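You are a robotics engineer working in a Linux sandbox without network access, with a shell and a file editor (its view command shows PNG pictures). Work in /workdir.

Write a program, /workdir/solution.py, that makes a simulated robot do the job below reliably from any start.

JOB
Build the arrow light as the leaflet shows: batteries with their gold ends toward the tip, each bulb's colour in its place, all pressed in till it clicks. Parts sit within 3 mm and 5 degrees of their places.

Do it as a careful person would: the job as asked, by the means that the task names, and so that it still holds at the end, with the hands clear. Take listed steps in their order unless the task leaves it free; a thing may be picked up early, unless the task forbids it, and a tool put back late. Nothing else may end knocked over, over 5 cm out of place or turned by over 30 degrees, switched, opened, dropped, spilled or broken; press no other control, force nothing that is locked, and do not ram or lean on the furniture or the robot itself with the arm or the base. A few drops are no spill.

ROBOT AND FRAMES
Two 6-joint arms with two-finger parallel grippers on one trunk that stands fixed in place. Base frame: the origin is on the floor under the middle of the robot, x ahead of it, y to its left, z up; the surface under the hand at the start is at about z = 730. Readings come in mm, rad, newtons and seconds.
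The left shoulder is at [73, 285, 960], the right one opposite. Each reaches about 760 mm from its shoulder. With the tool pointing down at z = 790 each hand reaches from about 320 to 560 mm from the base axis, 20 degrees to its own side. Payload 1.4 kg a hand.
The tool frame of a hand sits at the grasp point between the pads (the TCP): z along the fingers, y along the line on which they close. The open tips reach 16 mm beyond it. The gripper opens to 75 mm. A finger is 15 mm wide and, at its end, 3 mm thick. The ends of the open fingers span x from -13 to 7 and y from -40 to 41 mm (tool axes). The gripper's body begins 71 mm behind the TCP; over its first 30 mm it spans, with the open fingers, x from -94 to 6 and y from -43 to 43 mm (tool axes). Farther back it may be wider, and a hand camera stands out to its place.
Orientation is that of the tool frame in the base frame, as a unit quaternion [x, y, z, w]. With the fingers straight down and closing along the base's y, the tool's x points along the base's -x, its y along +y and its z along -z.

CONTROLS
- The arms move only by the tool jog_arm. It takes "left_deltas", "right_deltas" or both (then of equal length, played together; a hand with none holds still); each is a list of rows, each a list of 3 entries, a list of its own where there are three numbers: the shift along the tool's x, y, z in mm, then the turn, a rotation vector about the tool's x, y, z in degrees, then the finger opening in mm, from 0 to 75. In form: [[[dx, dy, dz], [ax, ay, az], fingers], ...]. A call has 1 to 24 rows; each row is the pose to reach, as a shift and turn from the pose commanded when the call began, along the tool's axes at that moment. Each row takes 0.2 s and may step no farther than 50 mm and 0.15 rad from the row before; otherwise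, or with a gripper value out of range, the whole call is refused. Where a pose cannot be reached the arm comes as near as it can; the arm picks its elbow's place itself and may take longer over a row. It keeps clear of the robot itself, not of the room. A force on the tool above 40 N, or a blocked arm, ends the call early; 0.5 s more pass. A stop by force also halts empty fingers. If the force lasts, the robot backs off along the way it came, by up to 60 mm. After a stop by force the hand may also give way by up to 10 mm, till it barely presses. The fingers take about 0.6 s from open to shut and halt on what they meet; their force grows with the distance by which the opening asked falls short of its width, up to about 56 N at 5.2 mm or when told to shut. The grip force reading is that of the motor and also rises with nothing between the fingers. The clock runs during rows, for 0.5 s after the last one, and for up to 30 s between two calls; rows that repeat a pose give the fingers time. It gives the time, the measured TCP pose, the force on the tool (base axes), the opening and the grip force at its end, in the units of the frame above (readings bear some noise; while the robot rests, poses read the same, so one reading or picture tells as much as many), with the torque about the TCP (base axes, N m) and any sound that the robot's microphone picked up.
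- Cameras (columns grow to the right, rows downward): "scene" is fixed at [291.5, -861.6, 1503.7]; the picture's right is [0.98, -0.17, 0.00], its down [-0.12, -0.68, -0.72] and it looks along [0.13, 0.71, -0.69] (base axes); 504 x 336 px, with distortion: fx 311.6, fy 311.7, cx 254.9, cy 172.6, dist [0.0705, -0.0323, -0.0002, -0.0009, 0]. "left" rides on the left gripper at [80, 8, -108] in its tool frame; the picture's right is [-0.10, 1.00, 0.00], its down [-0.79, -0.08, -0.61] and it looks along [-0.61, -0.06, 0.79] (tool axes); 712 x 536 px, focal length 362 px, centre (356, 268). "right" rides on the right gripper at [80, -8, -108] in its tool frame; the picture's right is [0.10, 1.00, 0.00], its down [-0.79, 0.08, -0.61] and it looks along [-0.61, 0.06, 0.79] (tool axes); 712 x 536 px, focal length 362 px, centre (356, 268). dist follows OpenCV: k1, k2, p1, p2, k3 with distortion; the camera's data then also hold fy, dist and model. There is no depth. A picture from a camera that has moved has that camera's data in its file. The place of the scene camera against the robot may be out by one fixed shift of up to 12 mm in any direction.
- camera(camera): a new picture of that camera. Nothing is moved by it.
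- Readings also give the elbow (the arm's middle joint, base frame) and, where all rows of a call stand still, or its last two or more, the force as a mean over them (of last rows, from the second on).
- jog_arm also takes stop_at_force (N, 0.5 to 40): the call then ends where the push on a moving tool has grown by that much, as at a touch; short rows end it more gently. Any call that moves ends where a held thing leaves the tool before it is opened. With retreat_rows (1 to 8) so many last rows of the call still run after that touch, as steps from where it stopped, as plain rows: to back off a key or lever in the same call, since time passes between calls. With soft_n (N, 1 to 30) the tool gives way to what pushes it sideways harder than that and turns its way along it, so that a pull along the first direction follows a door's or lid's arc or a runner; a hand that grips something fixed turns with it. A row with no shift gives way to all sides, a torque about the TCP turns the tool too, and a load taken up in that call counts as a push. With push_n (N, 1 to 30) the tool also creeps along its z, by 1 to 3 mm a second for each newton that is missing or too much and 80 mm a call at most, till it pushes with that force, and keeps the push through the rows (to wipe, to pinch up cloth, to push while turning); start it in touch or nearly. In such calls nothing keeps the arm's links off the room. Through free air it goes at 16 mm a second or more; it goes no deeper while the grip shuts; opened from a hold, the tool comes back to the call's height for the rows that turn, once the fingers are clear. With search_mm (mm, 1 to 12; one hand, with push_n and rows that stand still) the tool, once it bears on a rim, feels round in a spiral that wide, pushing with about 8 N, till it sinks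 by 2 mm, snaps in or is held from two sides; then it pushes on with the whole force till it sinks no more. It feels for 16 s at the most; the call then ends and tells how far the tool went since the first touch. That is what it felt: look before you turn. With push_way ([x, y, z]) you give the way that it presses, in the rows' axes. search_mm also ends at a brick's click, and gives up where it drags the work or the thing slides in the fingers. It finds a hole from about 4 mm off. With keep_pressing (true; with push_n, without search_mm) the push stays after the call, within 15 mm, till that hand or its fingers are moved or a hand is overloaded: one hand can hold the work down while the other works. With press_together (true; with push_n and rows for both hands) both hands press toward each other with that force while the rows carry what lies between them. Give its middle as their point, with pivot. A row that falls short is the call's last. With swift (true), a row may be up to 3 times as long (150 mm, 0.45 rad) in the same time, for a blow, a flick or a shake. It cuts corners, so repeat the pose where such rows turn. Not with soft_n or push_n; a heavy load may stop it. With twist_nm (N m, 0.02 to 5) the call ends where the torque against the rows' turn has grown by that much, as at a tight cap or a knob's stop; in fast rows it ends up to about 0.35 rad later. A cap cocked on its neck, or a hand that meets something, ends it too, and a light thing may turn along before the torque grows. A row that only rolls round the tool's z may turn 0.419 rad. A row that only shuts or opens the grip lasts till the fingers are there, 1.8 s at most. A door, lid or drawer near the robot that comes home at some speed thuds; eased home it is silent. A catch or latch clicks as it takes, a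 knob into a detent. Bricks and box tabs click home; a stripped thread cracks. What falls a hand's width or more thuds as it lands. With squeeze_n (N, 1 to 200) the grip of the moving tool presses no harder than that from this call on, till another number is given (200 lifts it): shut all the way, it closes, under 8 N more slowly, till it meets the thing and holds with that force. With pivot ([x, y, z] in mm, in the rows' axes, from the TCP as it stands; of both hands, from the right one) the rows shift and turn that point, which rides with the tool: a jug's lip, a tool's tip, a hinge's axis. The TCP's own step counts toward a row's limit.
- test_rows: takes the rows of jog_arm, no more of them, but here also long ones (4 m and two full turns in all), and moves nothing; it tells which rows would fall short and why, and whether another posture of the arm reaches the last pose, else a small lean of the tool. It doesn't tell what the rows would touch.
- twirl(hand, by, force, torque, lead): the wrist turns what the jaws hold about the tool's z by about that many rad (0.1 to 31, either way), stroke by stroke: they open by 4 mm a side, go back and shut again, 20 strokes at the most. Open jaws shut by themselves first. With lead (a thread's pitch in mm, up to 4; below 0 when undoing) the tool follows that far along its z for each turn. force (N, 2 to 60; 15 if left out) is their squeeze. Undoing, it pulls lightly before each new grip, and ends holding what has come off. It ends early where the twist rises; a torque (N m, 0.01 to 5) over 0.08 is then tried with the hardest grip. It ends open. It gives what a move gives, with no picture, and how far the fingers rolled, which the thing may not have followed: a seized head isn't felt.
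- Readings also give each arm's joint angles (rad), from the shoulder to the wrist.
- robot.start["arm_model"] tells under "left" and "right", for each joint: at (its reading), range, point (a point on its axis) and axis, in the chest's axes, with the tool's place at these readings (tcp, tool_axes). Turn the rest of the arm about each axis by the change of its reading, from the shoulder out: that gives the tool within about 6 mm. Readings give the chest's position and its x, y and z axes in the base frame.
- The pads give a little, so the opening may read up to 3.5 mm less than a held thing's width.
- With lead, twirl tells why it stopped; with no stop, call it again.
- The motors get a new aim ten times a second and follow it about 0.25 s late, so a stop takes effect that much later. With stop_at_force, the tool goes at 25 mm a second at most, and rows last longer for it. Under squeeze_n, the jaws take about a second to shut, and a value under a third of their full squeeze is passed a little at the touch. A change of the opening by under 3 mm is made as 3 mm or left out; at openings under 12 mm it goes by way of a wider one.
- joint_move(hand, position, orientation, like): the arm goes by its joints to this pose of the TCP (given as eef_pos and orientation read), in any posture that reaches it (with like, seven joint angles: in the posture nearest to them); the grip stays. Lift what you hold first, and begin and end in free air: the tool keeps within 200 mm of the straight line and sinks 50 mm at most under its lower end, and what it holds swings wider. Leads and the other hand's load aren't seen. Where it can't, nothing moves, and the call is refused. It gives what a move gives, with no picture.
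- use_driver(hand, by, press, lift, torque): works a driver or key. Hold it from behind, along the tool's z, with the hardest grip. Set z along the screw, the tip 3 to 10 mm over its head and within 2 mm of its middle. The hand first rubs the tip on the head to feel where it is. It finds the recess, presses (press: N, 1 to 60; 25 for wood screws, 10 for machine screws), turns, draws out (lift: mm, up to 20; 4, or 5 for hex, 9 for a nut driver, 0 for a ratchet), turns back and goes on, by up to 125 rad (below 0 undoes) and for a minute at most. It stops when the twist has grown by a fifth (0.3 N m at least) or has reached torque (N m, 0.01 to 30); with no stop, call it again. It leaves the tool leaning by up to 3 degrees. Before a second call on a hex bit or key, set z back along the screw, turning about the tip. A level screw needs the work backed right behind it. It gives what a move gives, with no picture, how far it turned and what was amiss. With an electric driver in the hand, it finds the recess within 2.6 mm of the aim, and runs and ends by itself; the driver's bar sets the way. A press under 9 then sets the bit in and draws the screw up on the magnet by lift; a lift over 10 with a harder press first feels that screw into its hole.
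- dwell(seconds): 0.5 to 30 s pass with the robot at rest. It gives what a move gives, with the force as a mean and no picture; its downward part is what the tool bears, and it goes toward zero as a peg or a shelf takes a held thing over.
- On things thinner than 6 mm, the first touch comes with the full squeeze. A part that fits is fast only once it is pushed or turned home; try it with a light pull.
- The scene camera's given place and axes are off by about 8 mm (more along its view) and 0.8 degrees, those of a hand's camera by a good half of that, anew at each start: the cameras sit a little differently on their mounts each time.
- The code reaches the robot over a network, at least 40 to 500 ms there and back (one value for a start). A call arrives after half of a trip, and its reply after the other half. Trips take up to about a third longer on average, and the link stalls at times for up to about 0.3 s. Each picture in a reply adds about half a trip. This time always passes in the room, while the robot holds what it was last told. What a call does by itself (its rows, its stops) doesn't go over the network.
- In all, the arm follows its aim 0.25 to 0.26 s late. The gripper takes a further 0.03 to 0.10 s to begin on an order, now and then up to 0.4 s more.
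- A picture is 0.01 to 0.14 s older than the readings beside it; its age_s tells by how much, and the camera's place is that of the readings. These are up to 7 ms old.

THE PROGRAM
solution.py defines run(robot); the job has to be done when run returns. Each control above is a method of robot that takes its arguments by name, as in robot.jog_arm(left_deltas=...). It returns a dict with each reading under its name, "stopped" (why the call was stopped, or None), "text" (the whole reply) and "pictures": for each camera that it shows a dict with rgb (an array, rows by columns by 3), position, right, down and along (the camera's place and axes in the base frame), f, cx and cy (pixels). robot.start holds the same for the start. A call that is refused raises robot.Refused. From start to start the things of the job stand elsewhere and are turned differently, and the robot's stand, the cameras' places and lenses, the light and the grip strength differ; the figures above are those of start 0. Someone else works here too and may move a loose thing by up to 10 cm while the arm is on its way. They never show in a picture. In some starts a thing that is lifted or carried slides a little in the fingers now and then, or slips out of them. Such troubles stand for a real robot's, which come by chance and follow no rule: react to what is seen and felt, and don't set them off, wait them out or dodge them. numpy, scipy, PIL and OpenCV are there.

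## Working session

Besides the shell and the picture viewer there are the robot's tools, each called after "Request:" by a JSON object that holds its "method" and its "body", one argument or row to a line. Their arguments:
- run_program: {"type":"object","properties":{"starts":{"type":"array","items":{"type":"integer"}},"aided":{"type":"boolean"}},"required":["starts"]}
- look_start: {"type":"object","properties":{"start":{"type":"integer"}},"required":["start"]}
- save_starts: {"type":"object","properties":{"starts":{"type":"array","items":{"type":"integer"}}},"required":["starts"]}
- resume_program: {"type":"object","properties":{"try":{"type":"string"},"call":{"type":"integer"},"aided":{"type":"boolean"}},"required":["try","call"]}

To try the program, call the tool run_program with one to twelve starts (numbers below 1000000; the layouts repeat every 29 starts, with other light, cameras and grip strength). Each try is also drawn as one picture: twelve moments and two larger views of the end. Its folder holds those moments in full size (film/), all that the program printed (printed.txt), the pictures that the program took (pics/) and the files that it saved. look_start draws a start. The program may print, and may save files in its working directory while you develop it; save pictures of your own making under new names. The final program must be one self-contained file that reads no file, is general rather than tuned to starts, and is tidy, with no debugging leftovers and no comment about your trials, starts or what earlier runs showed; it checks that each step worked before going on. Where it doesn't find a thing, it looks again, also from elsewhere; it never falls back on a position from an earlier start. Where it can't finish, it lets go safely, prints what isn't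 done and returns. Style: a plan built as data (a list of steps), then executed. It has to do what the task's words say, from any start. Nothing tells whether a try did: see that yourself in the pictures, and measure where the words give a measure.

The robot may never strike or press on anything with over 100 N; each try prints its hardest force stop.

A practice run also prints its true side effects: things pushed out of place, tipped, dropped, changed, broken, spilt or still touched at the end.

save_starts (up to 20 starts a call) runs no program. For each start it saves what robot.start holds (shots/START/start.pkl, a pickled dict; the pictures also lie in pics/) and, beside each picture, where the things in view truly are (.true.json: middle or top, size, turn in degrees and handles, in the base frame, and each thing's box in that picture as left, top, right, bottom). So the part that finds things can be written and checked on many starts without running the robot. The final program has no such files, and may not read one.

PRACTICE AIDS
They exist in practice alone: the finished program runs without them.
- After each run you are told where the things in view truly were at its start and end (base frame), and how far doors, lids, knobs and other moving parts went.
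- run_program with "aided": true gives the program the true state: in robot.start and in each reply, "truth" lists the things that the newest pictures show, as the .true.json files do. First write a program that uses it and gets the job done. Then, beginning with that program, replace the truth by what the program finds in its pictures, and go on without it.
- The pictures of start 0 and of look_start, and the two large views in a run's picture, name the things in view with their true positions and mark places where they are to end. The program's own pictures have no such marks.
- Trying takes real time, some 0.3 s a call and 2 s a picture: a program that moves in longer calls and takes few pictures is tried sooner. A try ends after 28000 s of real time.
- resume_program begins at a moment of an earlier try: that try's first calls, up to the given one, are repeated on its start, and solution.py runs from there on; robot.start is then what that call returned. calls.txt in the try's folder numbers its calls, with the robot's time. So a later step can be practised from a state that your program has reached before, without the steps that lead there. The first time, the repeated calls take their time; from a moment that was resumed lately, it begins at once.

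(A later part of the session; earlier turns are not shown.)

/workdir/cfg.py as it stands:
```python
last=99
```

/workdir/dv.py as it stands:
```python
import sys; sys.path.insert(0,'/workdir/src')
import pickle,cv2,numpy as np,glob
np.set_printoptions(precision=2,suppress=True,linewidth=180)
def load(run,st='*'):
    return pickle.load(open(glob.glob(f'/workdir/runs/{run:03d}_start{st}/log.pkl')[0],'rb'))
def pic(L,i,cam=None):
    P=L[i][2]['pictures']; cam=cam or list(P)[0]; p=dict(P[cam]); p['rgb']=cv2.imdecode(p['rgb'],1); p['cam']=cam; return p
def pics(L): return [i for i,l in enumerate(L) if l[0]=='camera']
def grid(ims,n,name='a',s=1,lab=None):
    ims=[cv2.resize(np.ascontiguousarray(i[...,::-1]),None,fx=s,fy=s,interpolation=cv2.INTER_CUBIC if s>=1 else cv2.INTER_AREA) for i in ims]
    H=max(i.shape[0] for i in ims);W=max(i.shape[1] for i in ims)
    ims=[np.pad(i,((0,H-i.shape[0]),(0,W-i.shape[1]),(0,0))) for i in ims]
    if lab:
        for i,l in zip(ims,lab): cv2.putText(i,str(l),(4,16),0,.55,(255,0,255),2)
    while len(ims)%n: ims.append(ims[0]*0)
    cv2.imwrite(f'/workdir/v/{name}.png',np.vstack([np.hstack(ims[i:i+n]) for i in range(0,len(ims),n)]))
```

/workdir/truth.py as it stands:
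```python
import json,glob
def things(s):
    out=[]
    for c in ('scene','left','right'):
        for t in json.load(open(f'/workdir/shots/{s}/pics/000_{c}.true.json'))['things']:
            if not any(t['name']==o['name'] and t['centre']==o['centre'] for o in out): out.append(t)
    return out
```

```bash
cd /workdir; sed -n 331,700p src/job.py; cat src/dev.py
```

```text
                             feasible(arm, ground, tools, costs + strain(arm, seat @ inv(face.T) @ tools, 45), hold.opening, 50, 0)
                             if self.way_for(arm, 'face', face.T, seat, inv(tool) @ face.T) is not None), 3)
                   for hold, tools, costs in grasps('face', face.T)]
        best = cheapest(filter(None, options))

    def free_places(self, xs, yaws):
        """The poses at which the case would stand free, and the room round it at each."""
        x, y, yaw = combinations(xs, range(-100, 161, 20), yaws)
        ground, places = self.ground(case=False), pose(rz(yaw), np.c_[x, y, np.full(len(x), TABLE)])
        feet = apply(places, CASE_FOOT)
        room = np.array([ground.room(X) for X in feet])
        free = (feet[..., 0].min(1) > STAND_FRONT) & (feet[..., 0].max(1) < LEAFLET) & (room >= 9)
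        return places[free], room[free]

    def place_case(self):
        """Stands the case where both arms can do all the work on it."""
        for _ in range(5):
            self.find_case()
            faces = [part for part in self.loose if part.kind == 'face']
            face = max(faces, key=lambda part: part.score) if faces else self.find('face')
            places, room = self.free_places(range(280, 421, 15), range(0, 360, 12))
            rating = self.awkwardness(places) + 30 / room
            best = next((i for i in np.argsort(rating)[:60] if np.isfinite(rating[i]) and self.face_grasp(face, places[i])), None)
            if self.awkwardness(self.case[None])[0] < (np.inf if best is None else rating[best] + 4) and self.face_grasp(face, self.case):
                return
            if best is None:
                raise Failed('no room for the case')
            self.move_case(places[best])
        raise Failed('the case does not stay in place')

    def move_case(self, goal):
        """Carries the case to goal, or as far toward it as one grasp allows."""
        C, ground = self.case, self.ground()
        holds = sorted(((cost, arm, Grasp(hold, tool, cost)) for arm in self.arms.values() for hold, tools, costs in grasps('case', C)
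                        for cost, tool in itertools.islice(feasible(arm, ground, tools, costs, hold.opening, 70), 60)), key=lambda h: h[0])
        stops = sorted(self.free_places(range(300, 501, 25), range(0, 360, 20))[0], key=lambda Q: np.linalg.norm(apply(Q - goal, CASE_FOOT)))
        for Q in [goal] + stops[:150]:
            for _, arm, grasp in holds:
                G = inv(grasp.tool) @ C
                if strain(arm, Q @ inv(G), 70) < 2 and self.way_for(arm, 'case', C, Q, G) is not None:
                    self.use(arm.hand).opening = grasp.hold.opening
                    arm.travel(raised(grasp.tool, 55))
                    if 'case' not in self.look().found or np.linalg.norm((self.case - C)[:3, 3]) > 15:
                        return
                    self.close_on(Part('case', self.case), grasp._replace(tool=self.case @ inv(G)))
                    self.bring(raised(Q @ inv(self.held.G), 30))
                    self.put_down(raised(Q @ inv(self.held.G), -1))
                    return self.cal.place('case', Q, 5, 8)
        raise Failed('no way to move the case')

    # ------------------------------------------------------------ the small parts

    def placing(self, arm, ground, step, G, bias=np.zeros(3)):
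        """The best (cost, pose) of the tool for putting in the step's part when it is held as G, or None."""
        fitting = FITTINGS[step.kind]
        tools, cost = placings(step.kind, pose(p=bias) @ raised(self.case @ step.seat, fitting.rest), G)
        if step.kind == 'face':
            return cost[0], tools[0]
        if self.held:
            cost = cost + .5 * np.abs(arm.joints(tools) - arm.q).max(1)
        return cheapest(feasible(arm, ground, tools, cost, HOLDS[step.kind][0].width + 7, fitting.hover, 0), 12)

    def direct_grasp(self, arm, ground, step, P, among=12):
        """The best grasp on a part at P with which it can go straight into its place, or None."""
        options = []
        for hold, tools, costs in grasps(step.kind, P):
            fit = suits(step.kind, inv(tools) @ P) & (hold.closing is not UP)
            for cost, tool in itertools.islice(feasible(arm, ground, tools[fit], costs[fit], hold.opening, 45), among):
                if onward := self.placing(arm, ground, step, pinched(hold, inv(tool) @ P)):
                    options.append((cost + onward[0], Grasp(hold, tool, cost + onward[0])))
        return options and cheapest(options, len(options))[1] or None

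    def any_grasp(self, arm, ground, part):
        for least in (1.5, 0):
            options = [(best[0], Grasp(hold, best[1], best[0])) for hold, tools, costs in grasps(part.kind, part.T)
                       if (best := cheapest(feasible(arm, ground, tools, costs, hold.opening, 45, least), 60))]
            if options:
                return cheapest(options)[1]
        return None

    def choose_grasp(self, step, part):
        """The grasp for the part, and whether it takes the part straight to its place."""
        if part.kind == 'face':
            return self.face_grasp(part, self.case), True
        ground = self.ground(without=part)
        sure_of_it = part.flat or part.kind not in COLOUR_CHANNEL or part.snags
        grasp = self.direct_grasp(self.arm, ground, step, part.T) if sure_of_it else None
        return (grasp, True) if grasp else (self.any_grasp(self.arm, ground, part), False)

    def pick_up(self, step, part):
        """Picks the part up; tells whether it is held so that it can go in."""
        arm = self.arm
        grasp, direct = self.choose_grasp(step, part)
        for _ in range(3):
            if grasp is None:
                break
            arm.opening = grasp.hold.opening
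            arm.travel(raised(grasp.tool, 45))
            view, before = self.look(), part.T
            if not refit(view.without(self.fitted()), part, Ground(self.furniture())):
                raise Failed(f'the {part.kind} is not where it was')
            tool = followed(grasp, before, part)
            if np.linalg.norm(gap(grasp.tool, tool) * [50, 50, 50, 1, 1, 1]) < 16 and arm.margin(tool) > .05:
                self.close_on(part, grasp._replace(tool=tool))
                self.feel(self.look())
                return direct
            grasp, direct = self.choose_grasp(step, part)
        raise Failed(f'no way to take the {part.kind}')

    def set_aside(self, step=None):
        """Lays the part down in the open, if possible so that the next grasp takes it to the step's place."""
        arm, (part, hold, G) = self.arm, self.held
        if part.kind in WEIGHTS:
            self.bring(raised(part.T @ inv(G), 30))
            self.put_down(part.T @ inv(G))
            self.loose += [part] if part.kind == 'face' else []
            return
        ground = self.ground()
        x, y, yaw = combinations(range(250, 431, 30), SIDE[arm.hand] * np.arange(130, 491, 40), range(0, 360, 20))
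        spots = pose(rz(yaw), np.c_[x, y, np.full(len(x), TABLE)])
        crowding = (ground.heights(apply(spots, SURROUNDINGS))[-1] > TABLE) @ SURROUNDINGS_WEIGHT
        usual = (spots @ LYING[part.kind]) @ inv(USUAL_GRIPS[part.kind])
        cost = crowding + np.minimum(strain(arm, usual, 45), 6) + np.abs(x - 320) / 100 + np.abs(np.abs(y) - 300) / 200
        options = []
        for i in np.argsort(cost)[:400]:
            P = spots[i] @ LYING[part.kind]
            if best := cheapest(feasible(arm, ground, *placings(part.kind, P, G), hold.opening, 45, 0), 3):
                onward = step and self.direct_grasp(arm, ground, step, P, 3)
                options.append((cost[i] + best[0] + (onward.cost if onward else 30), best[1], P))
                if len(options) > 60 or sum(option[0] < 30 for option in options) > 8:
                    break
        if not options:
            raise Failed(f'nowhere to lay the {part.kind}')
        _, tool, P = cheapest(options, len(options))
        arm.travel(raised(tool, 35))
        self.feel(self.look())
        tool = pinned(tool[:3, :3], self.held.G[:3, 3], P[:3, 3])
        lowest = min(apply(tool @ self.held.G, block)[:, 2].min() for block in SHAPES[part.kind].blocks)
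        self.put_down(raised(tool, TABLE - lowest))
        self.loose.append(Part(part.kind, P, 1000, part.snags))

    def fetch(self, step):
        """Ends with a part for the step in the hand, held so that it can go in."""
        for _ in range(4):
            part = self.find(step.kind)
            if step.kind == 'face':
                self.look_from_seat(step, part)
            try:
                if self.pick_up(step, part):
                    return
            except Failed:
                part.snags += 1
                raise
            self.set_aside(step)
        raise Failed(f'the {step.kind} does not lie right')

    def look_from_seat(self, step, face):
        """Looks at the case with the arm as it will be over it, since the face will hide it."""
        if grasp := self.face_grasp(face, self.case):
            for height in (110, 70):
                self.arm.travel(raised(self.case @ step.seat @ inv(face.T) @ grasp.tool, height))
                if 'case' not in self.look().found:
                    self.find_case()

    def line_up(self, step, bias):
        """Hovers over the part's place till case and part are seen as expected; gives the tool's pose at rest."""
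        fitting, ground, last = FITTINGS[step.kind], self.ground(), None
        for _ in range(5):
            best = self.placing(self.arm, ground, step, self.held.G, bias)
            if best is None:
                raise Failed(f'the {step.kind} cannot go in as it is held')
            if last is not None and np.linalg.norm(gap(last, best[1]) * [40, 40, 40, 1, 1, 1]) < 8:
                return best[1]
            last = best[1]
            self.bring(raised(last, fitting.hover - fitting.rest))
            view = self.look()
            self.feel(view)
            if 'case' not in view.found:
                if step.kind == 'face':
                    break
                self.find_case()
                last = None
            ground = self.ground()
        raise Failed(f'the {step.kind} does not line up')

    def height_over(self, tool):
        """How far the hand is above that pose, allowing for the arm's give."""
        return self.arm.pose[2, 3] - tool[2, 3] + FLEX * max(self.arm.force[2], 0)

    def lower(self, step, tool):
        """Lowers the part to its rest, feeling for the way in if it lands on a rim; tells whether it got there."""
        arm, depth = self.arm, FITTINGS[step.kind].entry - FITTINGS[step.kind].rest
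        arm.move(raised(tool, depth + 7), 5)
        for height in np.linspace(depth, -2, int(depth / 6) + 2)[1:]:
            arm.move(raised(tool, height), 4)
            if self.height_over(tool) > max(height + 4.5, depth / 2):
                arm.push(9, search_mm=5)
                break
        sunk = self.height_over(tool) < depth / 2
        arm.ease()
        self.cal.loosen('case', .3, 1)
        return sunk

    def put_in(self, step):
        """Puts the held part in its place and lets go."""
        for ahead in (0, 0, 3, -3):
            clicks = self.arm.clicks
            tool = self.line_up(step, ahead * unit(self.arm.pose[:3, 0] * [1, 1, 0]))
            if self.lower(step, tool):
                self.placed.append(step)
                self.clicked += [step] * (self.arm.clicks > clicks)
                self.sight.close(step.kind == 'face' or self.sight.closed)
                return self.let_go()
            self.arm.move(raised(self.arm.pose, 20), 5)
        self.held.part.snags += 1
        raise Failed(f'the {step.kind} does not go in')

    def shows(self, view, step):
        """Whether the view shows the step's part in its place."""
        if step.kind == 'face':
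            return 'case' in view.found
        others = [(SHAPES[other.kind].blocks, self.case @ other.seat) for other in self.placed
                  if other is not step and other.kind in COLOUR_CHANNEL]
        rest = 0 if step in self.clicked else FITTINGS[step.kind].rest
        return is_at(view.without(others), step.kind, raised(self.case @ step.seat, rest))

    def confirm(self, step):
        """Makes sure, from up to three places, that the step's part is in its place."""
        for distance, spin in ((200, None), (230, 60), (230, -60)):
            if self.shows(self.look_at((self.case @ step.seat)[:3, 3], distance + 90 * (step.kind == 'face'), spin=spin), step):
                return
        self.placed.remove(step)
        self.clicked = [other for other in self.clicked if other is not step]
        self.sight.close(PLAN[3] in self.placed)
        self.loose.append(Part(step.kind, raised(self.case @ step.seat, 8), 1000))
        raise Failed(f'the {step.name} is not in its place')

    def press_home(self, step, hard):
        """Presses on the part, harder and harder, till it clicks."""
        fitting = FITTINGS[step.kind]
        arm, seen = self.use(fitting.hands[0]), False
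        arm.opening = fitting.straddle
        for _ in range(3):
            C, ground = self.case, Ground(arrow(self.case, [other for other in self.placed if other is not step]))
            tools, cost = pressings(step, C)
            best = cheapest(feasible(arm, ground, tools, cost + .5 * np.abs(arm.joints(tools) - arm.q).max(1), arm.opening, 30, 0))
            if best is None:
                raise Failed(f'no way to press the {step.kind}')
            arm.travel(raised(best[1], 30))
            view = self.look()
            if 'case' not in view.found:
                self.find_case()
            elif seen := np.linalg.norm((self.case - C)[:3, 3]) < 10:
                break
        if not seen:
            raise Failed('the case is not to be seen')
        tool, clicks = self.case @ inv(C) @ best[1], arm.clicks
        if not self.shows(view, step):
            self.confirm(step)
            arm.travel(raised(tool, 30))
        arm.move(raised(tool, 8), 5)
        arm.move(raised(tool, 1), 3)
        for force in (6, 11, 16, 20, 24, 27, 30):
            if arm.press(tool, FINGERTIPS, force) or arm.clicks > clicks or abs(self.height_over(tool)) > 7:
                break
        if hard and arm.clicks == clicks and abs(self.height_over(tool)) < 7:
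            arm.push(30)
        self.clicked += [step] * (arm.clicks > clicks)
        arm.ease()
        arm.move(raised(arm.pose, 30), 7)
        self.cal.loosen('case', .3, 1)

    # ------------------------------------------------------------ the steps

    def attempt(self, step):
        if step.kind == 'case':
            if not self.sight.white:
                self.survey()
            return self.place_case()
        if step not in self.placed:
            self.fetch(step)
            self.put_in(step)
        for hard in (False, True, True):
            if step.kind == 'face' or step in self.clicked:
                break
            self.press_home(step, hard)
        self.confirm(step)
        if step.kind != 'face' and step not in self.clicked:
            print(f'The {step.name} is in place and pressed, but no click was heard.')

    def do(self, step):
        """Tries the step till it has worked; tells whether it has."""
        for _ in range(8):
            try:
                self.attempt(step)
                return True
            except Failed as trouble:
                print(f'{step.name}: {trouble}')
                self.recover()
        return False

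    def finish(self):
        """Takes both hands away."""
        for arm in (self.arm, self.arms['left' if self.arm.hand == 'right' else 'right']):
            try:
                arm.sure = False
                arm.travel(REST[arm.hand])
            except Failed as trouble:
                print(f'The {arm.hand} hand did not get clear: {trouble}')


def run(robot):
    job = Job(robot)
    done = list(itertools.takewhile(job.do, PLAN))
    job.finish()
    left = [step.name for step in PLAN[len(done):]]
    print('Not done: ' + ', '.join(left) if left else 'The arrow light is built.')
import pickle, io, os, time, traceback
np.set_printoptions(precision=1, suppress=True, linewidth=200)
cv2.setNumThreads(1)
G_ = globals()
class Log:
    """Development wrapper that records every call."""
    def __init__(s, robot):
        s.r = robot; s.start = robot.start; s.Refused = robot.Refused; s.log = []; s.n = 0; s.truth = robot.start.get('truth'); s.clock = 0; s.views = []; s.f = open('trace.txt', 'w')
    def say(s, *a):
        print(f'{s.n:4d} {s.clock:5.0f}', *a, file=s.f, flush=True)
    def __getattr__(s, n):
        if n.startswith('__'): raise AttributeError(n)
        def f(**k):
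            s.n += 1
            try: r = getattr(s.r, n)(**k)
            except s.Refused as e:
                s.say('   # REFUSED', n, str(e)[:150]); raise
            s.log.append((s.n, n, k, {a: b for a, b in r.items() if a != 'pictures'})); s.last = r; s.clock = r.get('clock', s.clock)
            if n == 'camera': s.truth = r.get('truth')
            for line in r['text'].split('\n'):
                if (':' not in line[:45] and 'allow a turn' not in line and line != 'taken') or any(w in line for w in ('sound', 'click', 'heard', 'thud')): s.say('   #', line[:200])
            if r.get('stopped'): s.say('   # STOP', r['stopped'][:200])
            return r
        return f
    def save(s):
        pickle.dump((s.log, s.views), open('log.pkl', 'wb'))
def named():
    d = {k: v for k, v in G_.items() if isinstance(v, type) and v.__module__ == Job.__module__}
    d.update(UP=UP, CLOSED=CLOSED); d.update({f'P{i}': s for i, s in enumerate(PLAN)}); d.update({f'H{k}{i}': h for k in HOLDS for i, h in enumerate(HOLDS[k])})
    d.update({'L' + k: v[0] for k, v in LARGE.items()})
    return d
def dump(job, robot, path):
    ids = {id(v): k for k, v in named().items()}; ids[id(robot)] = 'robot'
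    class P(pickle.Pickler):
        def persistent_id(s, o): return ids.get(id(o))
    for a in job.arms.values(): a.reply = None
    P(open(path, 'wb')).dump((robot.n, job))
def restore(path, robot):
    d = named(); d['robot'] = robot
    class U(pickle.Unpickler):
        def persistent_load(s, k): return d[k]
    n, job = U(open(path, 'rb')).load()
    if robot is not None: robot.n = n
    job.working_poses = working_poses()
    return job
def f3(C): return f'({C[0,3]:.1f},{C[1,3]:.1f},{heading(C[:2,0]):.1f})'
def fp(p): return f'{p.kind} {p.place} ax{p.T[:3, 2 if p.kind in ROUND else 0].round(2).tolist()} flat={p.flat} s{p.score:.0f}'
def ft(T): return f'{T[:3,3]} lean{np.degrees(np.arcsin(-T[2,0])):.0f} roll{np.degrees(np.arcsin(T[2,1])):.0f} yaw{heading(-T[:2,0]):.0f}'
def fg(h): return f'{h.G[:3,3]} z{h.G[:3,2].round(2).tolist()} x{h.G[:3,0].round(2).tolist()}'
KEY = {'battery': 'battery', 'plaque': 'plaque', 'knob': 'knob', 'face': 'teal', 'case': 'light case', 'red': 'red push', 'yellow': 'yellow push', 'blue': 'blue push'}
def terr(R, kind, T):
    X = apply(T, [0, 0, {'face': 9, 'case': 24}.get(kind, -9 * (kind in GLOBES))])
    c = [t for t in R.truth or [] if KEY[kind] in t['name']]
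    if not c: return ''
    t = min(c, key=lambda t: np.linalg.norm(X - t['centre']))
    return f'err{X - t["centre"]}' + (f' dyaw{(heading(T[:2,0]) - t["yaw"] + 180) % 360 - 180:.1f}' if kind not in ROUND and 'yaw' in t else '')
def instrument(R):
    def wrap(cls, name, after=None, before=None):
        old = getattr(cls, name)
        def new(s, *a, **k):
            if before: R.say(name, before(s, *a, **k))
            r = old(s, *a, **k)
            if after: R.say(name, after(s, r, *a, **k))
            return r
        setattr(cls, name, new)
    def looked(s, v):
        R.views.append(dict(n=R.n, hand=v.hand, q=v.q, camera=v.camera, tool=v.tool, white=s.sight.white[v.hand], width=s.arm.width, mount=s.cal.mount(v.hand), found=set(v.found), truth=R.truth,
                            things={k: s.cal.thing(k) for k in s.cal.height}, held=s.held and (s.held.part.kind, s.held.G), closed=s.sight.closed))
        return f'{v.hand[0]} {sorted(v.found)} ' + (f3(s.case) + ' ' + terr(R, 'case', s.case) if 'case' in v.found else '')
    wrap(Job, 'look', looked)
    wrap(Job, 'survey', lambda s, r: f'{ {k: f3(s.cal.thing(k)) for k in s.cal.height} }\n' + '\n'.join('        ' + fp(p) for p in s.loose))
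    wrap(Job, 'inspect', lambda s, r, p: f'{fp(r)} {terr(R, r.kind, r.T)}' if r else f'NONE at {fp(p)}')
    wrap(Job, 'close_on', lambda s, r, p, g: f'width {s.arm.width:.1f} G {fg(s.held)}', lambda s, p, g: f'{s.arm.hand} {fp(p)} {terr(R, p.kind, p.T)} tool {ft(g.tool)} cost {g.cost:.1f} hold {g.hold.point} {g.hold.width}')
    wrap(Job, 'feel', lambda s, r, v: f'w{s.arm.width:.1f} {fg(s.held)} {terr(R, s.held.part.kind, v.tool @ s.held.G)}')
    wrap(Job, 'move_case', None, lambda s, g: f'{f3(s.case)} -> {f3(g)}')
    wrap(Job, 'set_aside', lambda s, r, *a: fp(s.loose[-1]), lambda s, *a: '')
    wrap(Job, 'lower', lambda s, r, st, t: f'{r} h{s.height_over(t):.1f} off{(s.arm.pose - t)[:2, 3]}', lambda s, st, t: ft(t))
    wrap(Job, 'height_over', lambda s, r, t: f'{r:.1f} F{s.arm.force}')
    wrap(Job, 'shows', lambda s, r, v, st: f'{r} {terr(R, st.kind, s.case @ st.seat)}')
    wrap(Job, 'press_home', lambda s, r, st, h: f'clicked {st in s.clicked}', lambda s, st, h: f'hard {h}')
    wrap(Job, 'recover', None, lambda s: f'held {bool(s.held)} width {s.arm.width:.1f}')
    wrap(Job, 'drop_it', None, lambda s: '')
    wrap(Job, 'find_case', None, lambda s: '')
    wrap(Arm, 'push', None, lambda s, *a, **k: f'{a} {k}')
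    old = Job.attempt
    def attempt(s, step):
        try: return old(s, step)
        except Failed as e:
            R.say('FAILED', e, [f'{f.name}:{f.lineno}' for f in traceback.extract_tb(e.__traceback__)][1:]); raise
    Job.attempt = attempt
def run(robot):
    R = Log(robot); instrument(R); cfg = {}
    if os.path.exists('/workdir/cfg.py'): exec(open('/workdir/cfg.py').read(), cfg)
    first, last = 0, cfg.get('last', 99)
    if cfg.get('resume') and robot.start['clock'] > 1:
        job = restore(cfg['resume'], R); first = int(cfg['resume'].split('/c')[-1].split('.')[0])
        for a in job.arms.values(): a.sure = False; a.take(robot.start)
    else: job = Job(R)
    try:
        for i, step in list(enumerate(PLAN))[first:last + 1]:
            dump(job, R, f'c{i}.pkl'); R.say(f'======== {i} {step.name} cpu {time.process_time():.0f}')
            ok = job.do(step); R.save()
            if not ok: print('GAVE UP', step.name); break
        else: dump(job, R, f'c{i + 1}.pkl')
        job.finish(); print('clicked', len(job.clicked), 'clock', R.clock, 'cpu', round(time.process_time()))
    except Exception:
        R.say(traceback.format_exc()); print(traceback.format_exc()[-600:])
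    finally: R.save()
```

```bash
cd /workdir; cat an.py; cat t11.py; ls runs | tail -8; ls shots | head -40
```

```text
exec(open('solution.py').read())
import sys,glob,json
from dv import grid
def folder(run,st): return glob.glob(f'/workdir/runs/{run:03d}_start{st}')[0]
import functools
@functools.cache
def logs(run,st): return pickle.load(open(folder(run,st)+'/log.pkl','rb'))
def getview(run,st,d):
    f=picfile(run,st,d['n']);p=json.load(open(f[:-3]+'json'));p['rgb']=cv2.imread(f)[...,::-1]
    v=View(p,d['white']);v.hand,v.q,v.camera,v.tool=d['hand'],d['q'],d['camera'],d['tool'];v.mask=finger_mask(v,d['mount'],d['width'],4);v.found=set();v.d=d;return v
def viewat(run,st,n): return getview(run,st,[d for d in logs(run,st)[1] if d['n']==n][0])
def u8(v): return np.clip(v.im,0,255).astype(np.uint8)
def crop(v,X,half=28,size=300,*shapes):
    c=v.sees(X);s=size/2/(half*v.f/apply(inv(v.camera),X)[2]);M=np.array([[s,0,size/2-s*c[0]],[0,s,size/2-s*c[1]]])
    im=cv2.warpAffine(u8(v),M,(size,size),flags=cv2.INTER_CUBIC)
    for shape,T in shapes:
        for p in v.sees(apply(T,shape.samples(v,inv(v.camera)@T)[0])): cv2.circle(im,tuple(np.round(M@[*p,1]).astype(int).tolist()),1,(0,255,0),-1)
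    return im
def over(v,*shapes):
    im=u8(v).copy()
    for shape,T in shapes:
        for p in v.sees(apply(T,shape.samples(v,inv(v.camera)@T)[0])): cv2.circle(im,tuple(np.round(p).astype(int).tolist()),1,(0,255,0),-1)
    return im
def calls(run,st,a,b,h):
    for n,name,k,r in logs(run,st)[0]:
        if a<=n<=b and h+'_eef_pos' in r: print(n,name,len(k.get(h+'_deltas',[])),r['clock'],ft(pose(Rot.from_quat(r[h+'_orientation']).as_matrix(),r[h+'_eef_pos'])),'F',r[h+'_ft_force'],'w',r[h+'_gripper_width'],r['stopped'] or '',r.get('heard') or '')
def state(run,st,i): return restore(folder(run,st)+f'/c{i}.pkl',None)
def picfile(run,st,n):
    F=sorted((f for f in glob.glob(folder(run,st)+'/pics/*.png') if '/000_' not in f),key=lambda f:int(f.split('/')[-1].split('_')[0]));N=[l[0] for l in logs(run,st)[0] if l[1]=='camera']
    return F[N.index(n)+max(0,len(F)-len(N))]
exec(open('mk.py').read())
from truth import things
import time
from multiprocessing import Pool
class R:
    class Refused(Exception): pass
def mock(s):
    r=R();r.start=pickle.load(open(f'shots/{s}/start.pkl','rb'));j=Job(r);rng=np.random.default_rng(s)
    for t in things(s):
        n=t['name'];T=pose(rz(t.get('yaw',0)),t['centre'])
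        if 'light case' in n: j.cal.place('case',raised(T,TABLE-T[2,3]))
        elif 'face board' in n: j.face_board=raised(T,TABLE-T[2,3])
        elif 'board' in n: j.cal.place('board',raised(T,TABLE-T[2,3]))
        elif 'teal' in n: j.loose.append(Part('face',raised(T,-9),500))
        elif 'plaq' in n: j.loose.append(Part('plaque',T,50))
        elif 'knob' in n: j.loose.append(Part('knob',T,50))
        elif 'batt' in n: j.loose.append(Part('battery',pose(rz(rng.uniform(0,360))@ry(90),T[:3,3]),50))
        elif 'push-in' in n:
            P=pose(np.eye(3) if T[2,3]>758 else rz(rng.uniform(0,360))@ry(75),T[:3,3]);j.loose.append(Part(n.split()[0],nudge(P,[0,0,0,0,0,9]),50));j.loose[-1].flat=True
    return j
def f3(C): return f'({C[0,3]:.0f},{C[1,3]:.0f},{heading(C[:2,0]):.0f})'
class V: found={'case'}
def job(s):
    t0=time.process_time();j=mock(s);out=f'{s} n{len(j.loose)} t{time.process_time()-t0:.0f} {f3(j.case)}'
    j.find_case=lambda:None;j.look=lambda:V
    for a in j.arms.values(): a.travel=lambda T:None
    def close_on(part,g): j.held=Held(part,g.hold,inv(g.tool)@part.T);j.log.append(j.arm.hand[0])
    j.close_on=close_on;j.log=[]
    def bring(tool): j.log.append(f3(tool@j.held.G))
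    j.bring=bring;j.put_down=lambda t:setattr(j,'held',None)
    try: j.place_case()
    except Failed as e: out+=' FAIL '+str(e)
    out+=' '+' '.join(j.log)+f' awk {j.awkwardness(j.case[None])[0]:.0f} t{time.process_time()-t0:.0f}'
    return out,j.case
if __name__=='__main__':
    cv2.setNumThreads(1);O=[]
    for o in Pool(2).imap(job,range(29)): print(o[0],flush=True);O.append(o[1])
    pickle.dump(O,open('work.pkl','wb'))
023_start0
024_start0
025_start0
026_start0
027_start0
027_start10
027_start2
027_start7
0
1
10
11
12
13
14
15
16
17
18
19
2
20
21
22
23
24
25
26
27
28
3
4
5
6
7
8
9
```

View /workdir/runs/027_start2/film.png

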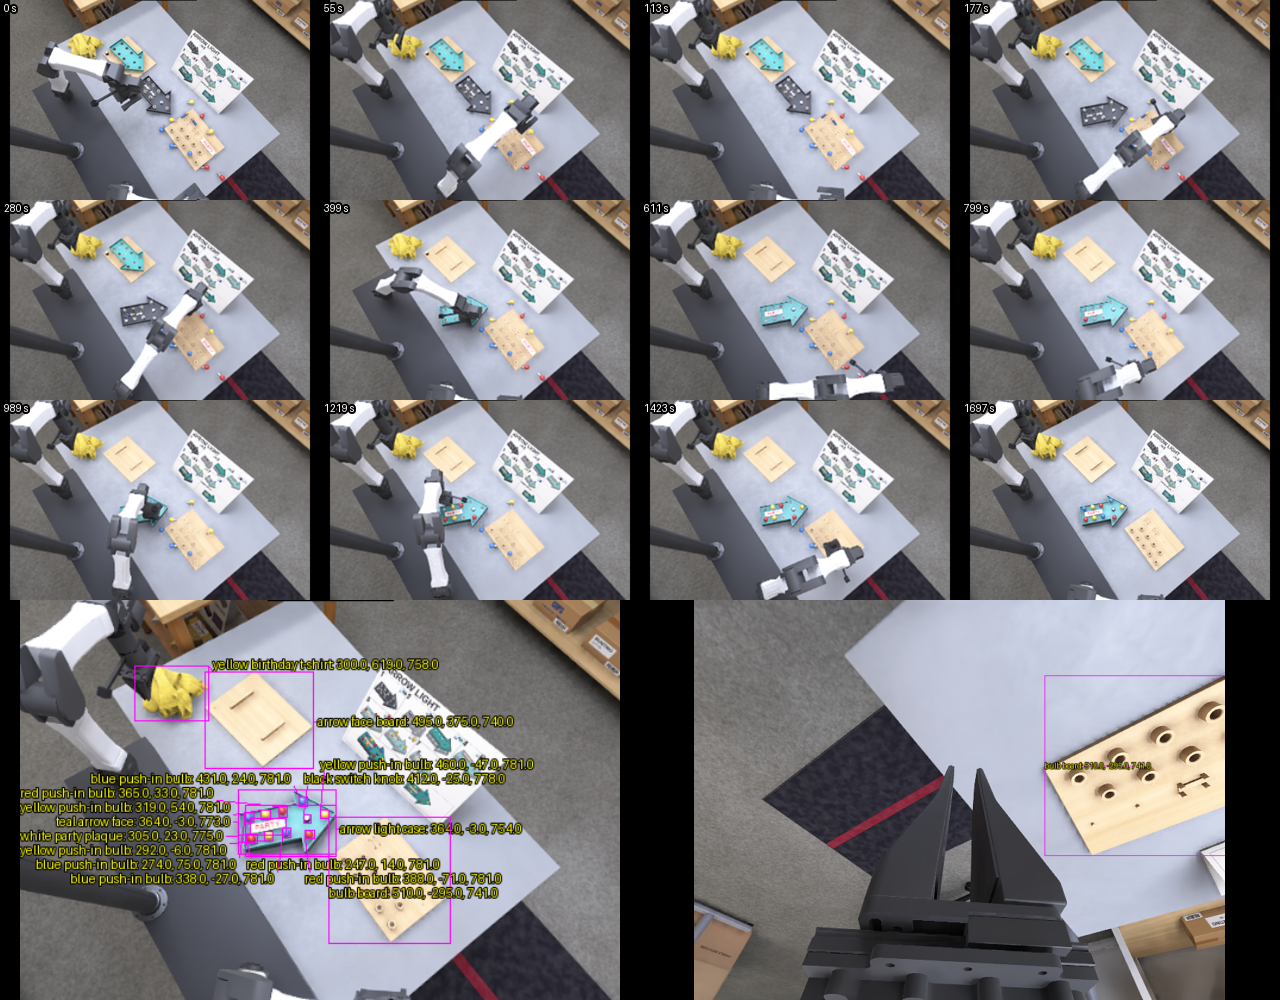

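```bash
cd /workdir; head -60 runs/027_start7/trace.txt | cut -c1-220; echo; sed -n 1,140p runs/027_start2/trace.txt | cut -c1-200
```

```text
   0     0 ======== 0 case cpu 1
  40    66 survey {'face': '(489.4,493.6,-86.0)', 'case': '(501.2,181.4,-89.8)', 'board': '(513.8,-146.0,-88.9)'}
        face [490.4 493.7 751.2] ax[0.06, -1.0, 0.0] flat=False s526
        plaque [ 545.3 -230.5  746.3] ax[0.02, -1.0, -0.0] flat=True s100
        knob [394.7 615.5 749.2] ax[0.0, 0.0, 1.0] flat=True s30
        blue [ 406.7 -115.7  751.8] ax[0.77, -0.51, 0.39] flat=False s26
        yellow [381.1 -34.8 742.6] ax[-0.82, 0.56, -0.13] flat=False s25
        red [ 435.6 -333.1  742.4] ax[0.95, 0.18, 0.26] flat=True s24
        red [ 585.3 -206.5  751.4] ax[-0.93, 0.26, 0.26] flat=True s24
        blue [ 596.3 -268.2  751.7] ax[0.94, 0.22, 0.26] flat=True s21
        yellow [465.2  40.3 742.5] ax[-0.8, 0.54, 0.26] flat=True s21
        blue [ 488.5 -229.1  771.1] ax[-0.0, 0.0, 1.0] flat=True s19
        yellow [ 598.9 -103.9  751.7] ax[0.31, 0.92, 0.26] flat=True s19
        red [ 485.5 -118.7  771.1] ax[-0.0, -0.0, 1.0] flat=True s18
        battery [571.3  20.6 736.8] ax[-1.0, 0.06, 0.0] flat=True s16
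        battery [665.9 -87.1 736.9] ax[0.68, 0.73, 0.0] flat=True s13
  40    66 find_case 
  44    86 look r ['case'] (501.0,181.6,-89.8) err[1.  1.6 0. ] dyaw0.2
  44    86 move_case (501.0,181.6,-89.8) -> (295.0,60.0,84.0)
  52   104 look l ['case'] (501.4,181.5,-89.8) err[1.4 1.5 0. ] dyaw0.2
  52   104 close_on left case [501.4 181.5 730. ] ax[0.0, -1.0, 0.0] flat=False s0 err[1.4 1.5 0. ] dyaw0.2 tool [466.6 194.9 762. ] lean0 roll0 yaw30 cost 4.0 hold (-14.5, -33, 30) 19
  56   112 close_on width 18.4 G [-23.3 -28.9  35.8] z[-0.0, -0.0, -1.0] x[0.5, -0.87, -0.0]
  65   136 find_case 
  68   138 look l [] 
  72   148 look l ['board'] 
  76   158 look l ['board'] 
  83   173 look r ['board'] 
  86   177 look r [] 
  89   180 look r [] 
  92   183 look r ['board'] 
  95   186 look r ['board'] 
  98   190 look r ['board'] 
 101   192 look r ['board'] 
 104   196 look r [] 
 111   206 look l [] 
 114   210 look l ['board'] 
 117   213 look l [] 
 120   216 look l [] 
 123   219 look l [] 
 126   223 look l [] 
 129   227 look l [] 
 132   229 look l [] 
 139   239 look r ['board'] 
 142   243 look r ['board'] 
 145   246 look r [] 
 148   249 look r ['board'] 
 151   252 look r ['board'] 
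 154   255 look r [] 
 157   258 look r [] 
 160   262 look r [] 
 167   272 look l [] 
 170   277 look l [] 
 173   280 look l [] 
 176   283 look l [] 
 179   285 look l [] 
 182   288 look l [] 
 185   291 look l [] 
 188   295 look l [] 
 195   306 look r [] 
 198   311 look r ['board'] 

   0     0 ======== 0 case cpu 1
  40    78 survey {'face': '(497.5,372.6,-83.1)', 'case': '(478.4,39.7,-86.3)', 'board': '(509.8,-295.6,-90.1)'}
        face [496.5 372.4 750.9] ax[0.12, -0.99, -0.0] flat=False s446
        plaque [ 540.  -381.6  746.1] ax[-0.0, -1.0, -0.0] flat=True s98
        knob [394.1 488.4 749.5] ax[-0.0, 0.01, 1.0] flat=True s34
        battery [ 574.4 -219.4  737.1] ax[-0.05, 0.96, 0.27] flat=False s31
        blue [ 429.5 -350.7  770.5] ax[0.0, 0.01, 1.0] flat=True s30
        blue [ 376.9 -256.6  742.6] ax[-0.78, 0.61, -0.13] flat=False s26
        yellow [ 469.6 -134.5  742.8] ax[-0.66, 0.72, 0.22] flat=False s24
        blue [ 384.6 -147.   742.5] ax[-0.88, -0.4, 0.26] flat=True s22
        red [ 634.9 -224.3  742.4] ax[-0.89, -0.22, 0.4] flat=False s22
        yellow [ 640.8 -115.2  742.7] ax[0.9, -0.34, 0.26] flat=True s21
        battery [ 549.2 -157.3  745.8] ax[1.0, 0.03, 0.0] flat=True s20
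        yellow [ 612.8 -324.9  751.7] ax[0.97, 0.03, 0.26] flat=True s19
        red [ 498.5 -551.3  742.7] ax[0.17, -0.95, 0.26] flat=True s16
        red [ 465.2 -460.7  742.8] ax[0.87, -0.41, 0.26] flat=True s14
  40    78 find_case 
  44    99 look r ['case'] (478.6,39.8,-86.3) err[1.6 0.8 0. ] dyaw-0.3
  44    99 move_case (478.6,39.8,-86.3) -> (370.0,0.0,-36.0)
  52   119 look l ['case'] (478.5,39.8,-86.3) err[1.5 0.8 0. ] dyaw-0.3
  52   119 close_on left case [478.5  39.8 730. ] ax[0.06, -1.0, 0.0] flat=False s0 err[1.5 0.8 0. ] dyaw-0.3 tool [442.5  52.1 761.8] lean5 roll0 yaw0 cost 2.0 hold (-14.5, -33, 30) 19
  56   129 close_on width 18.9 G [-33.9 -12.4  36.2] z[-0.09, 0.0, -1.0] x[-0.06, -1.0, 0.01]
  64   147 find_case 
  67   151 look l ['board', 'case'] (365.8,-3.4,-24.6) err[ 1.8 -0.4  0. ] dyaw-0.6
  67   151 ======== 1 battery at the tail cpu 18
  75   168 look r ['board'] 
  75   168 inspect battery [ 569.7 -220.5  745.4] ax[0.1, 1.0, 0.0] flat=True s28 err[ 0.7 -0.5 -0.6]
  79   178 look r ['board'] 
  79   178 close_on right battery [ 569.3 -223.4  745.4] ax[0.1, 0.99, 0.0] flat=True s28 err[ 0.3 -3.4 -0.6] tool [ 569.3 -223.3  756.6] lean-10 roll0 yaw-106 cost 6.0 hold (0, 0, 0) 14
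  83   187 close_on width 13.0 G [-4.4 -0.  14.8] z[0.98, -0.0, 0.18] x[-0.18, -0.01, 0.98]
  84   187 look r ['board'] 
  84   187 feel w13.0 [-3.5  0.2 15.6] z[0.99, -0.0, 0.11] x[-0.11, -0.01, 0.99] err[ 0.3 -2.  -0.8]
  84   187 set_aside 
  88   198 look r [] 
  88   198 feel w13.0 [-3.4  0.3 15.8] z[1.0, -0.0, 0.09] x[-0.09, -0.01, 1.0] err[-0.7  2.  -2. ]
  92   207 set_aside battery [ 280. -330.  737.] ax[0.17, -0.98, 0.0] flat=False s1000
  95   210 look r ['board'] 
  95   210 inspect battery [ 281.1 -330.1  736.2] ax[0.17, -0.99, -0.0] flat=True s32 err[ 0.1  2.9 -0.8]
  99   223 look r ['board'] 
  99   223 close_on right battery [ 281.1 -333.5  735.1] ax[0.17, -0.99, -0.0] flat=True s32 err[ 0.1 -0.5 -1.9] tool [ 281.1 -333.5  746.3] lean-10 roll0 yaw-80 cost 2.6 hold (0, 0, 0) 14
 103   232 close_on width 13.3 G [-3.5  0.  12.4] z[-0.98, -0.0, -0.18] x[-0.18, 0.0, 0.98]
 104   232 look r [] 
 104   232 feel w13.3 [-4.3  0.3 12.2] z[-0.98, -0.01, -0.19] x[-0.19, 0.0, 0.98] err[-0.5 -0.2 -1.3]
 107   239 look r ['case'] (366.0,-3.2,-24.6) err[ 2.  -0.2  0. ] dyaw-0.6
 107   239 feel w13.3 [-4.   0.3 11.2] z[-0.99, 0.0, -0.16] x[-0.16, -0.0, 0.99] err[ 2.5 -0.3 -1.2]
 107   239 lower [279.3  37.6 768.7] lean-9 roll-6 yaw-26
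 109   244 height_over 5.2 F[0.3 0.3 2. ]
 110   245 height_over -0.1 F[ 0.2 -0.7  1.3]
 110   245 height_over -0.1 F[ 0.2 -0.7  1.3]
 111   247 height_over 0.3 F[-0.2  0.   0.4]
 111   247 lower True h0.3 off[-0.5 -1. ]
 113   251 press_home hard False
 116   254 look r ['case'] (366.6,-3.3,-24.7) err[ 2.6 -0.3  0. ] dyaw-0.7
 116   254 shows True err[ 2.6  0.7 -7. ]
 119   260 height_over 1.4 F[-0.6  0.4  4.4]
 120   262    # heard: snap
 122   266 press_home clicked True
 125   269 look r ['case'] (366.1,-2.7,-24.7) err[2.1 0.3 0. ] dyaw-0.7
 125   269 shows True err[2.1 0.3 0. ]
 125   269 ======== 2 battery in the middle cpu 22
 128   274 look r ['board'] 
 128   274 inspect battery [ 551.5 -157.7  745.3] ax[1.0, 0.04, 0.0] flat=True s34 err[ 1.5 -0.7 -0.7]
 131   281 look r [] 
 131   281 close_on right battery [ 551.3 -156.6  745.3] ax[1.0, 0.05, -0.01] flat=True s34 err[ 1.3  0.4 -0.7] tool [ 547.1 -156.8  757.3] lean10 roll0 yaw3 cost 4.7 hold (0, 0, 0) 14
 135   291 close_on width 13.0 G [ 0.8 -0.  16.6] z[-0.98, 0.0, 0.19] x[0.19, -0.01, 0.98]
 136   291 look r [] 
 136   291 feel w13.0 [ 0.9  0.2 15.3] z[-0.98, 0.01, 0.21] x[0.21, -0.01, 0.98] err[ 1.4 -0.3  1.6]
 139   296 look r ['board', 'case'] (366.3,-3.0,-24.6) err[ 2.3 -0.   0. ] dyaw-0.6
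 139   296 feel w13.0 [ 1.2  0.2 14.7] z[-0.98, -0.0, 0.21] x[0.21, -0.01, 0.98] err[2.3 0.1 0.2]
 139   296 lower [332.2  12.3 771.6] lean12 roll0 yaw-25
 141   301 height_over 4.2 F[0.3 0.  0.9]
 142   303 height_over 2.1 F[-0.7  0.1  2.4]
 142   303 height_over 2.1 F[-0.7  0.1  2.4]
 143   304 height_over 2.5 F[-1.1  0.2  2.1]
 143   304 lower True h2.5 off[0.5 0.2]
 145   308 press_home hard False
 148   312 look r ['case'] (366.4,-3.0,-24.7) err[2.4 0.  0. ] dyaw-0.7
 148   312 shows True err[ 2.1 -0.2 -7. ]
 151   318 height_over 2.1 F[ 0.6 -0.3  5.1]
 152   319 height_over -0.7 F[-0.5  0.2  9.7]
 153   321    # heard: snap
 155   324 press_home clicked True
 158   328 look r ['board', 'case'] (366.6,-3.5,-24.6) err[ 2.6 -0.5  0. ] dyaw-0.6
 158   328 shows True err[ 2.3 -0.7  0. ]
 158   328 ======== 3 face cpu 23
 165   342 look l [] 
 165   342 inspect face [498.9 373.7 750.9] ax[0.12, -0.99, -0.01] flat=False s357 err[ 3.9  1.6 -0.1] dyaw-0.3
 168   348 look l ['board', 'case'] (367.1,-3.6,-24.7) err[ 3.1 -0.6  0. ] dyaw-0.7
 171   352 look l ['board', 'case'] (367.2,-3.7,-24.8) err[ 3.2 -0.7  0. ] dyaw-0.8
 174   358 look l [] 
 174   358 close_on left face [497.  373.1 749.3] ax[0.12, -0.99, -0.0] flat=False s357 err[ 2.1  1.1 -1.7] dyaw-0.1 tool [442.4 379.4 772.3] lean5 roll0 yaw-83 cost 1.4 hold (-10, -53.5, 13) 3
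 178   368 close_on width 2.5 G [-11.2  53.5  24.8] z[-0.09, 0.0, -1.0] x[-1.0, 0.0, 0.09]
 179   368 look l [] 
 179   368 feel w2.5 [-11.2  53.3  25.2] z[-0.1, 0.01, -1.0] x[-1.0, -0.0, 0.1] err[ 1.9  0.9 -0.4] dyaw-0.1
 184   378 look l ['board', 'case'] (367.0,-3.7,-24.7) err[ 3.  -0.7  0. ] dyaw-0.7
 184   378 feel w2.5 [-11.2  53.2  25.2] z[-0.1, 0.01, -1.0] x[-1.0, 0.0, 0.1] err[ 2.5 -0.1  0.7] dyaw-0.6
 184   378 lower [332.3 -46.5 787.5] lean6 roll1 yaw-25
 186   383 height_over 10.2 F[ 0.3 -0.8  1.9]
 186   383 push (9,) {'search_mm': 5}
 187   399    # STOP stopped in row 3 (left hand): it sank and bears again, or is held from two sides; the commanded pose is now the measured one
 187   399 height_over 0.2 F[-1.1 -0.5  0.8]
 188   400 height_over 0.3 F[-1.4  0.1  0.1]
 188   400 lower True h0.3 off[-2.1 -0.7]
 193   410 look l ['board', 'case'] (366.6,-2.5,-24.6) err[2.6 0.5 0. ] dyaw-0.6
 193   410 shows True err[ 1.6 -0.5  0. ] dyaw-0.6
 193   410 ======== 4 knob cpu 25
 196   416 look l [] 
 199   421 look l [] 
 199   421 inspect knob [389.2 489.6 749.3] ax[0.01, 0.0, 1.0] flat=True s36 err[-2.8  1.6  0.3]
 202   425 look l [] 
 202   425 close_on left knob [390.7 486.8 749.7] ax[0.0, 0.01, 1.0] flat=True s36 err[-1.3 -1.2  0.7] tool [391.3 484.8 758.7] lean0 roll0 yaw105 cost 0.8 hold (0, 0, 0) 21
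 206   434 close_on width 20.8 G [-1.8  0.   9.5] z[-0.0, 0.0, -1.0] x[0.09, -1.0, -0.0]
 207   434 look l [] 
 207   434 feel w20.8 [-3.3 -0.  10.6] z[-0.01, -0.02, -1.0] x[0.1, -0.99, 0.02] err[-1.6 -1.7  0.2]
 210   440 look l ['case'] (366.4,-2.5,-24.6) err[2.4 0.5 0. ] dyaw-0.6
 210   440 feel w20.8 [-3.5 -0.1 10.8] z[-0.01, -0.03, -1.0] x[0.1, -1.0, 0.02] err[ 1.2 -1.5  1.5]
 210   440 lower [411.5 -26.7 789.7] lean0 roll-1 yaw47
 212   446 height_over 9.9 F[-0.6 -1.2  2.7]
 212   446 push (9,) {'search_mm': 5}
 213   464 height_over 3.6 F[-4.3  4.3  9.6]
 214   465 height_over 3.5 F[-0.4 -0.7  3.7]
 214   465 lower True h3.5 off[-1.2 -2.9]
 216   469 press_home hard False
 219   472 look l ['case'] (366.7,-2.6,-24.6) err[2.7 0.4 0. ] dyaw-0.6
 219   472 shows True err[ 2.5 -0.5 -2. ]
 222   477 height_over 2.3 F[ 0.2 -0.6  8.7]
 223   479 height_over 2.3 F[-1.1  0.6 12.3]
 224   480 height_over 3.4 F[ 0.7 -0.6 19.2]
 225   482    # heard: snap
 227   485 press_home clicked True
 230   488 look l ['case'] (366.7,-3.1,-24.7) err[ 2.7 -0.1  0. ] dyaw-0.7
 230   488 shows True err[ 2.4 -0.1  0. ]
 230   488 ======== 5 plaque cpu 27
 237   503 look r ['board'] 
 237   503 inspect plaque [ 540.2 -380.6  746.3] ax[-0.0, -1.0, -0.0] flat=True s95 err[ 0.2 -0.6  0.3] dyaw-0.1
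 240   507 look r ['board'] 
 240   507 close_on right plaque [ 540.1 -379.2  745.7] ax[0.0, -1.0, -0.01] flat=True s95 err[ 0.1  0.8 -0.3] dyaw0.1 tool [ 540.1 -398.3  755.7] lean-5 roll0 yaw90 cost 2.7 hold (18, 0, 0) 28
 244   516 close_on width 27.3 G [-21.9  -0.   12.5] z[0.09, -0.0, -1.0] x[1.0, 0.0, 0.09]
 245   516 look r ['board'] 
 245   516 feel w27.3 [-23.5   0.3  11.5] z[0.09, -0.01, -1.0] x[1.0, -0.01, 0.09] err[-0.6  0.9  0.7] dyaw0.3
```

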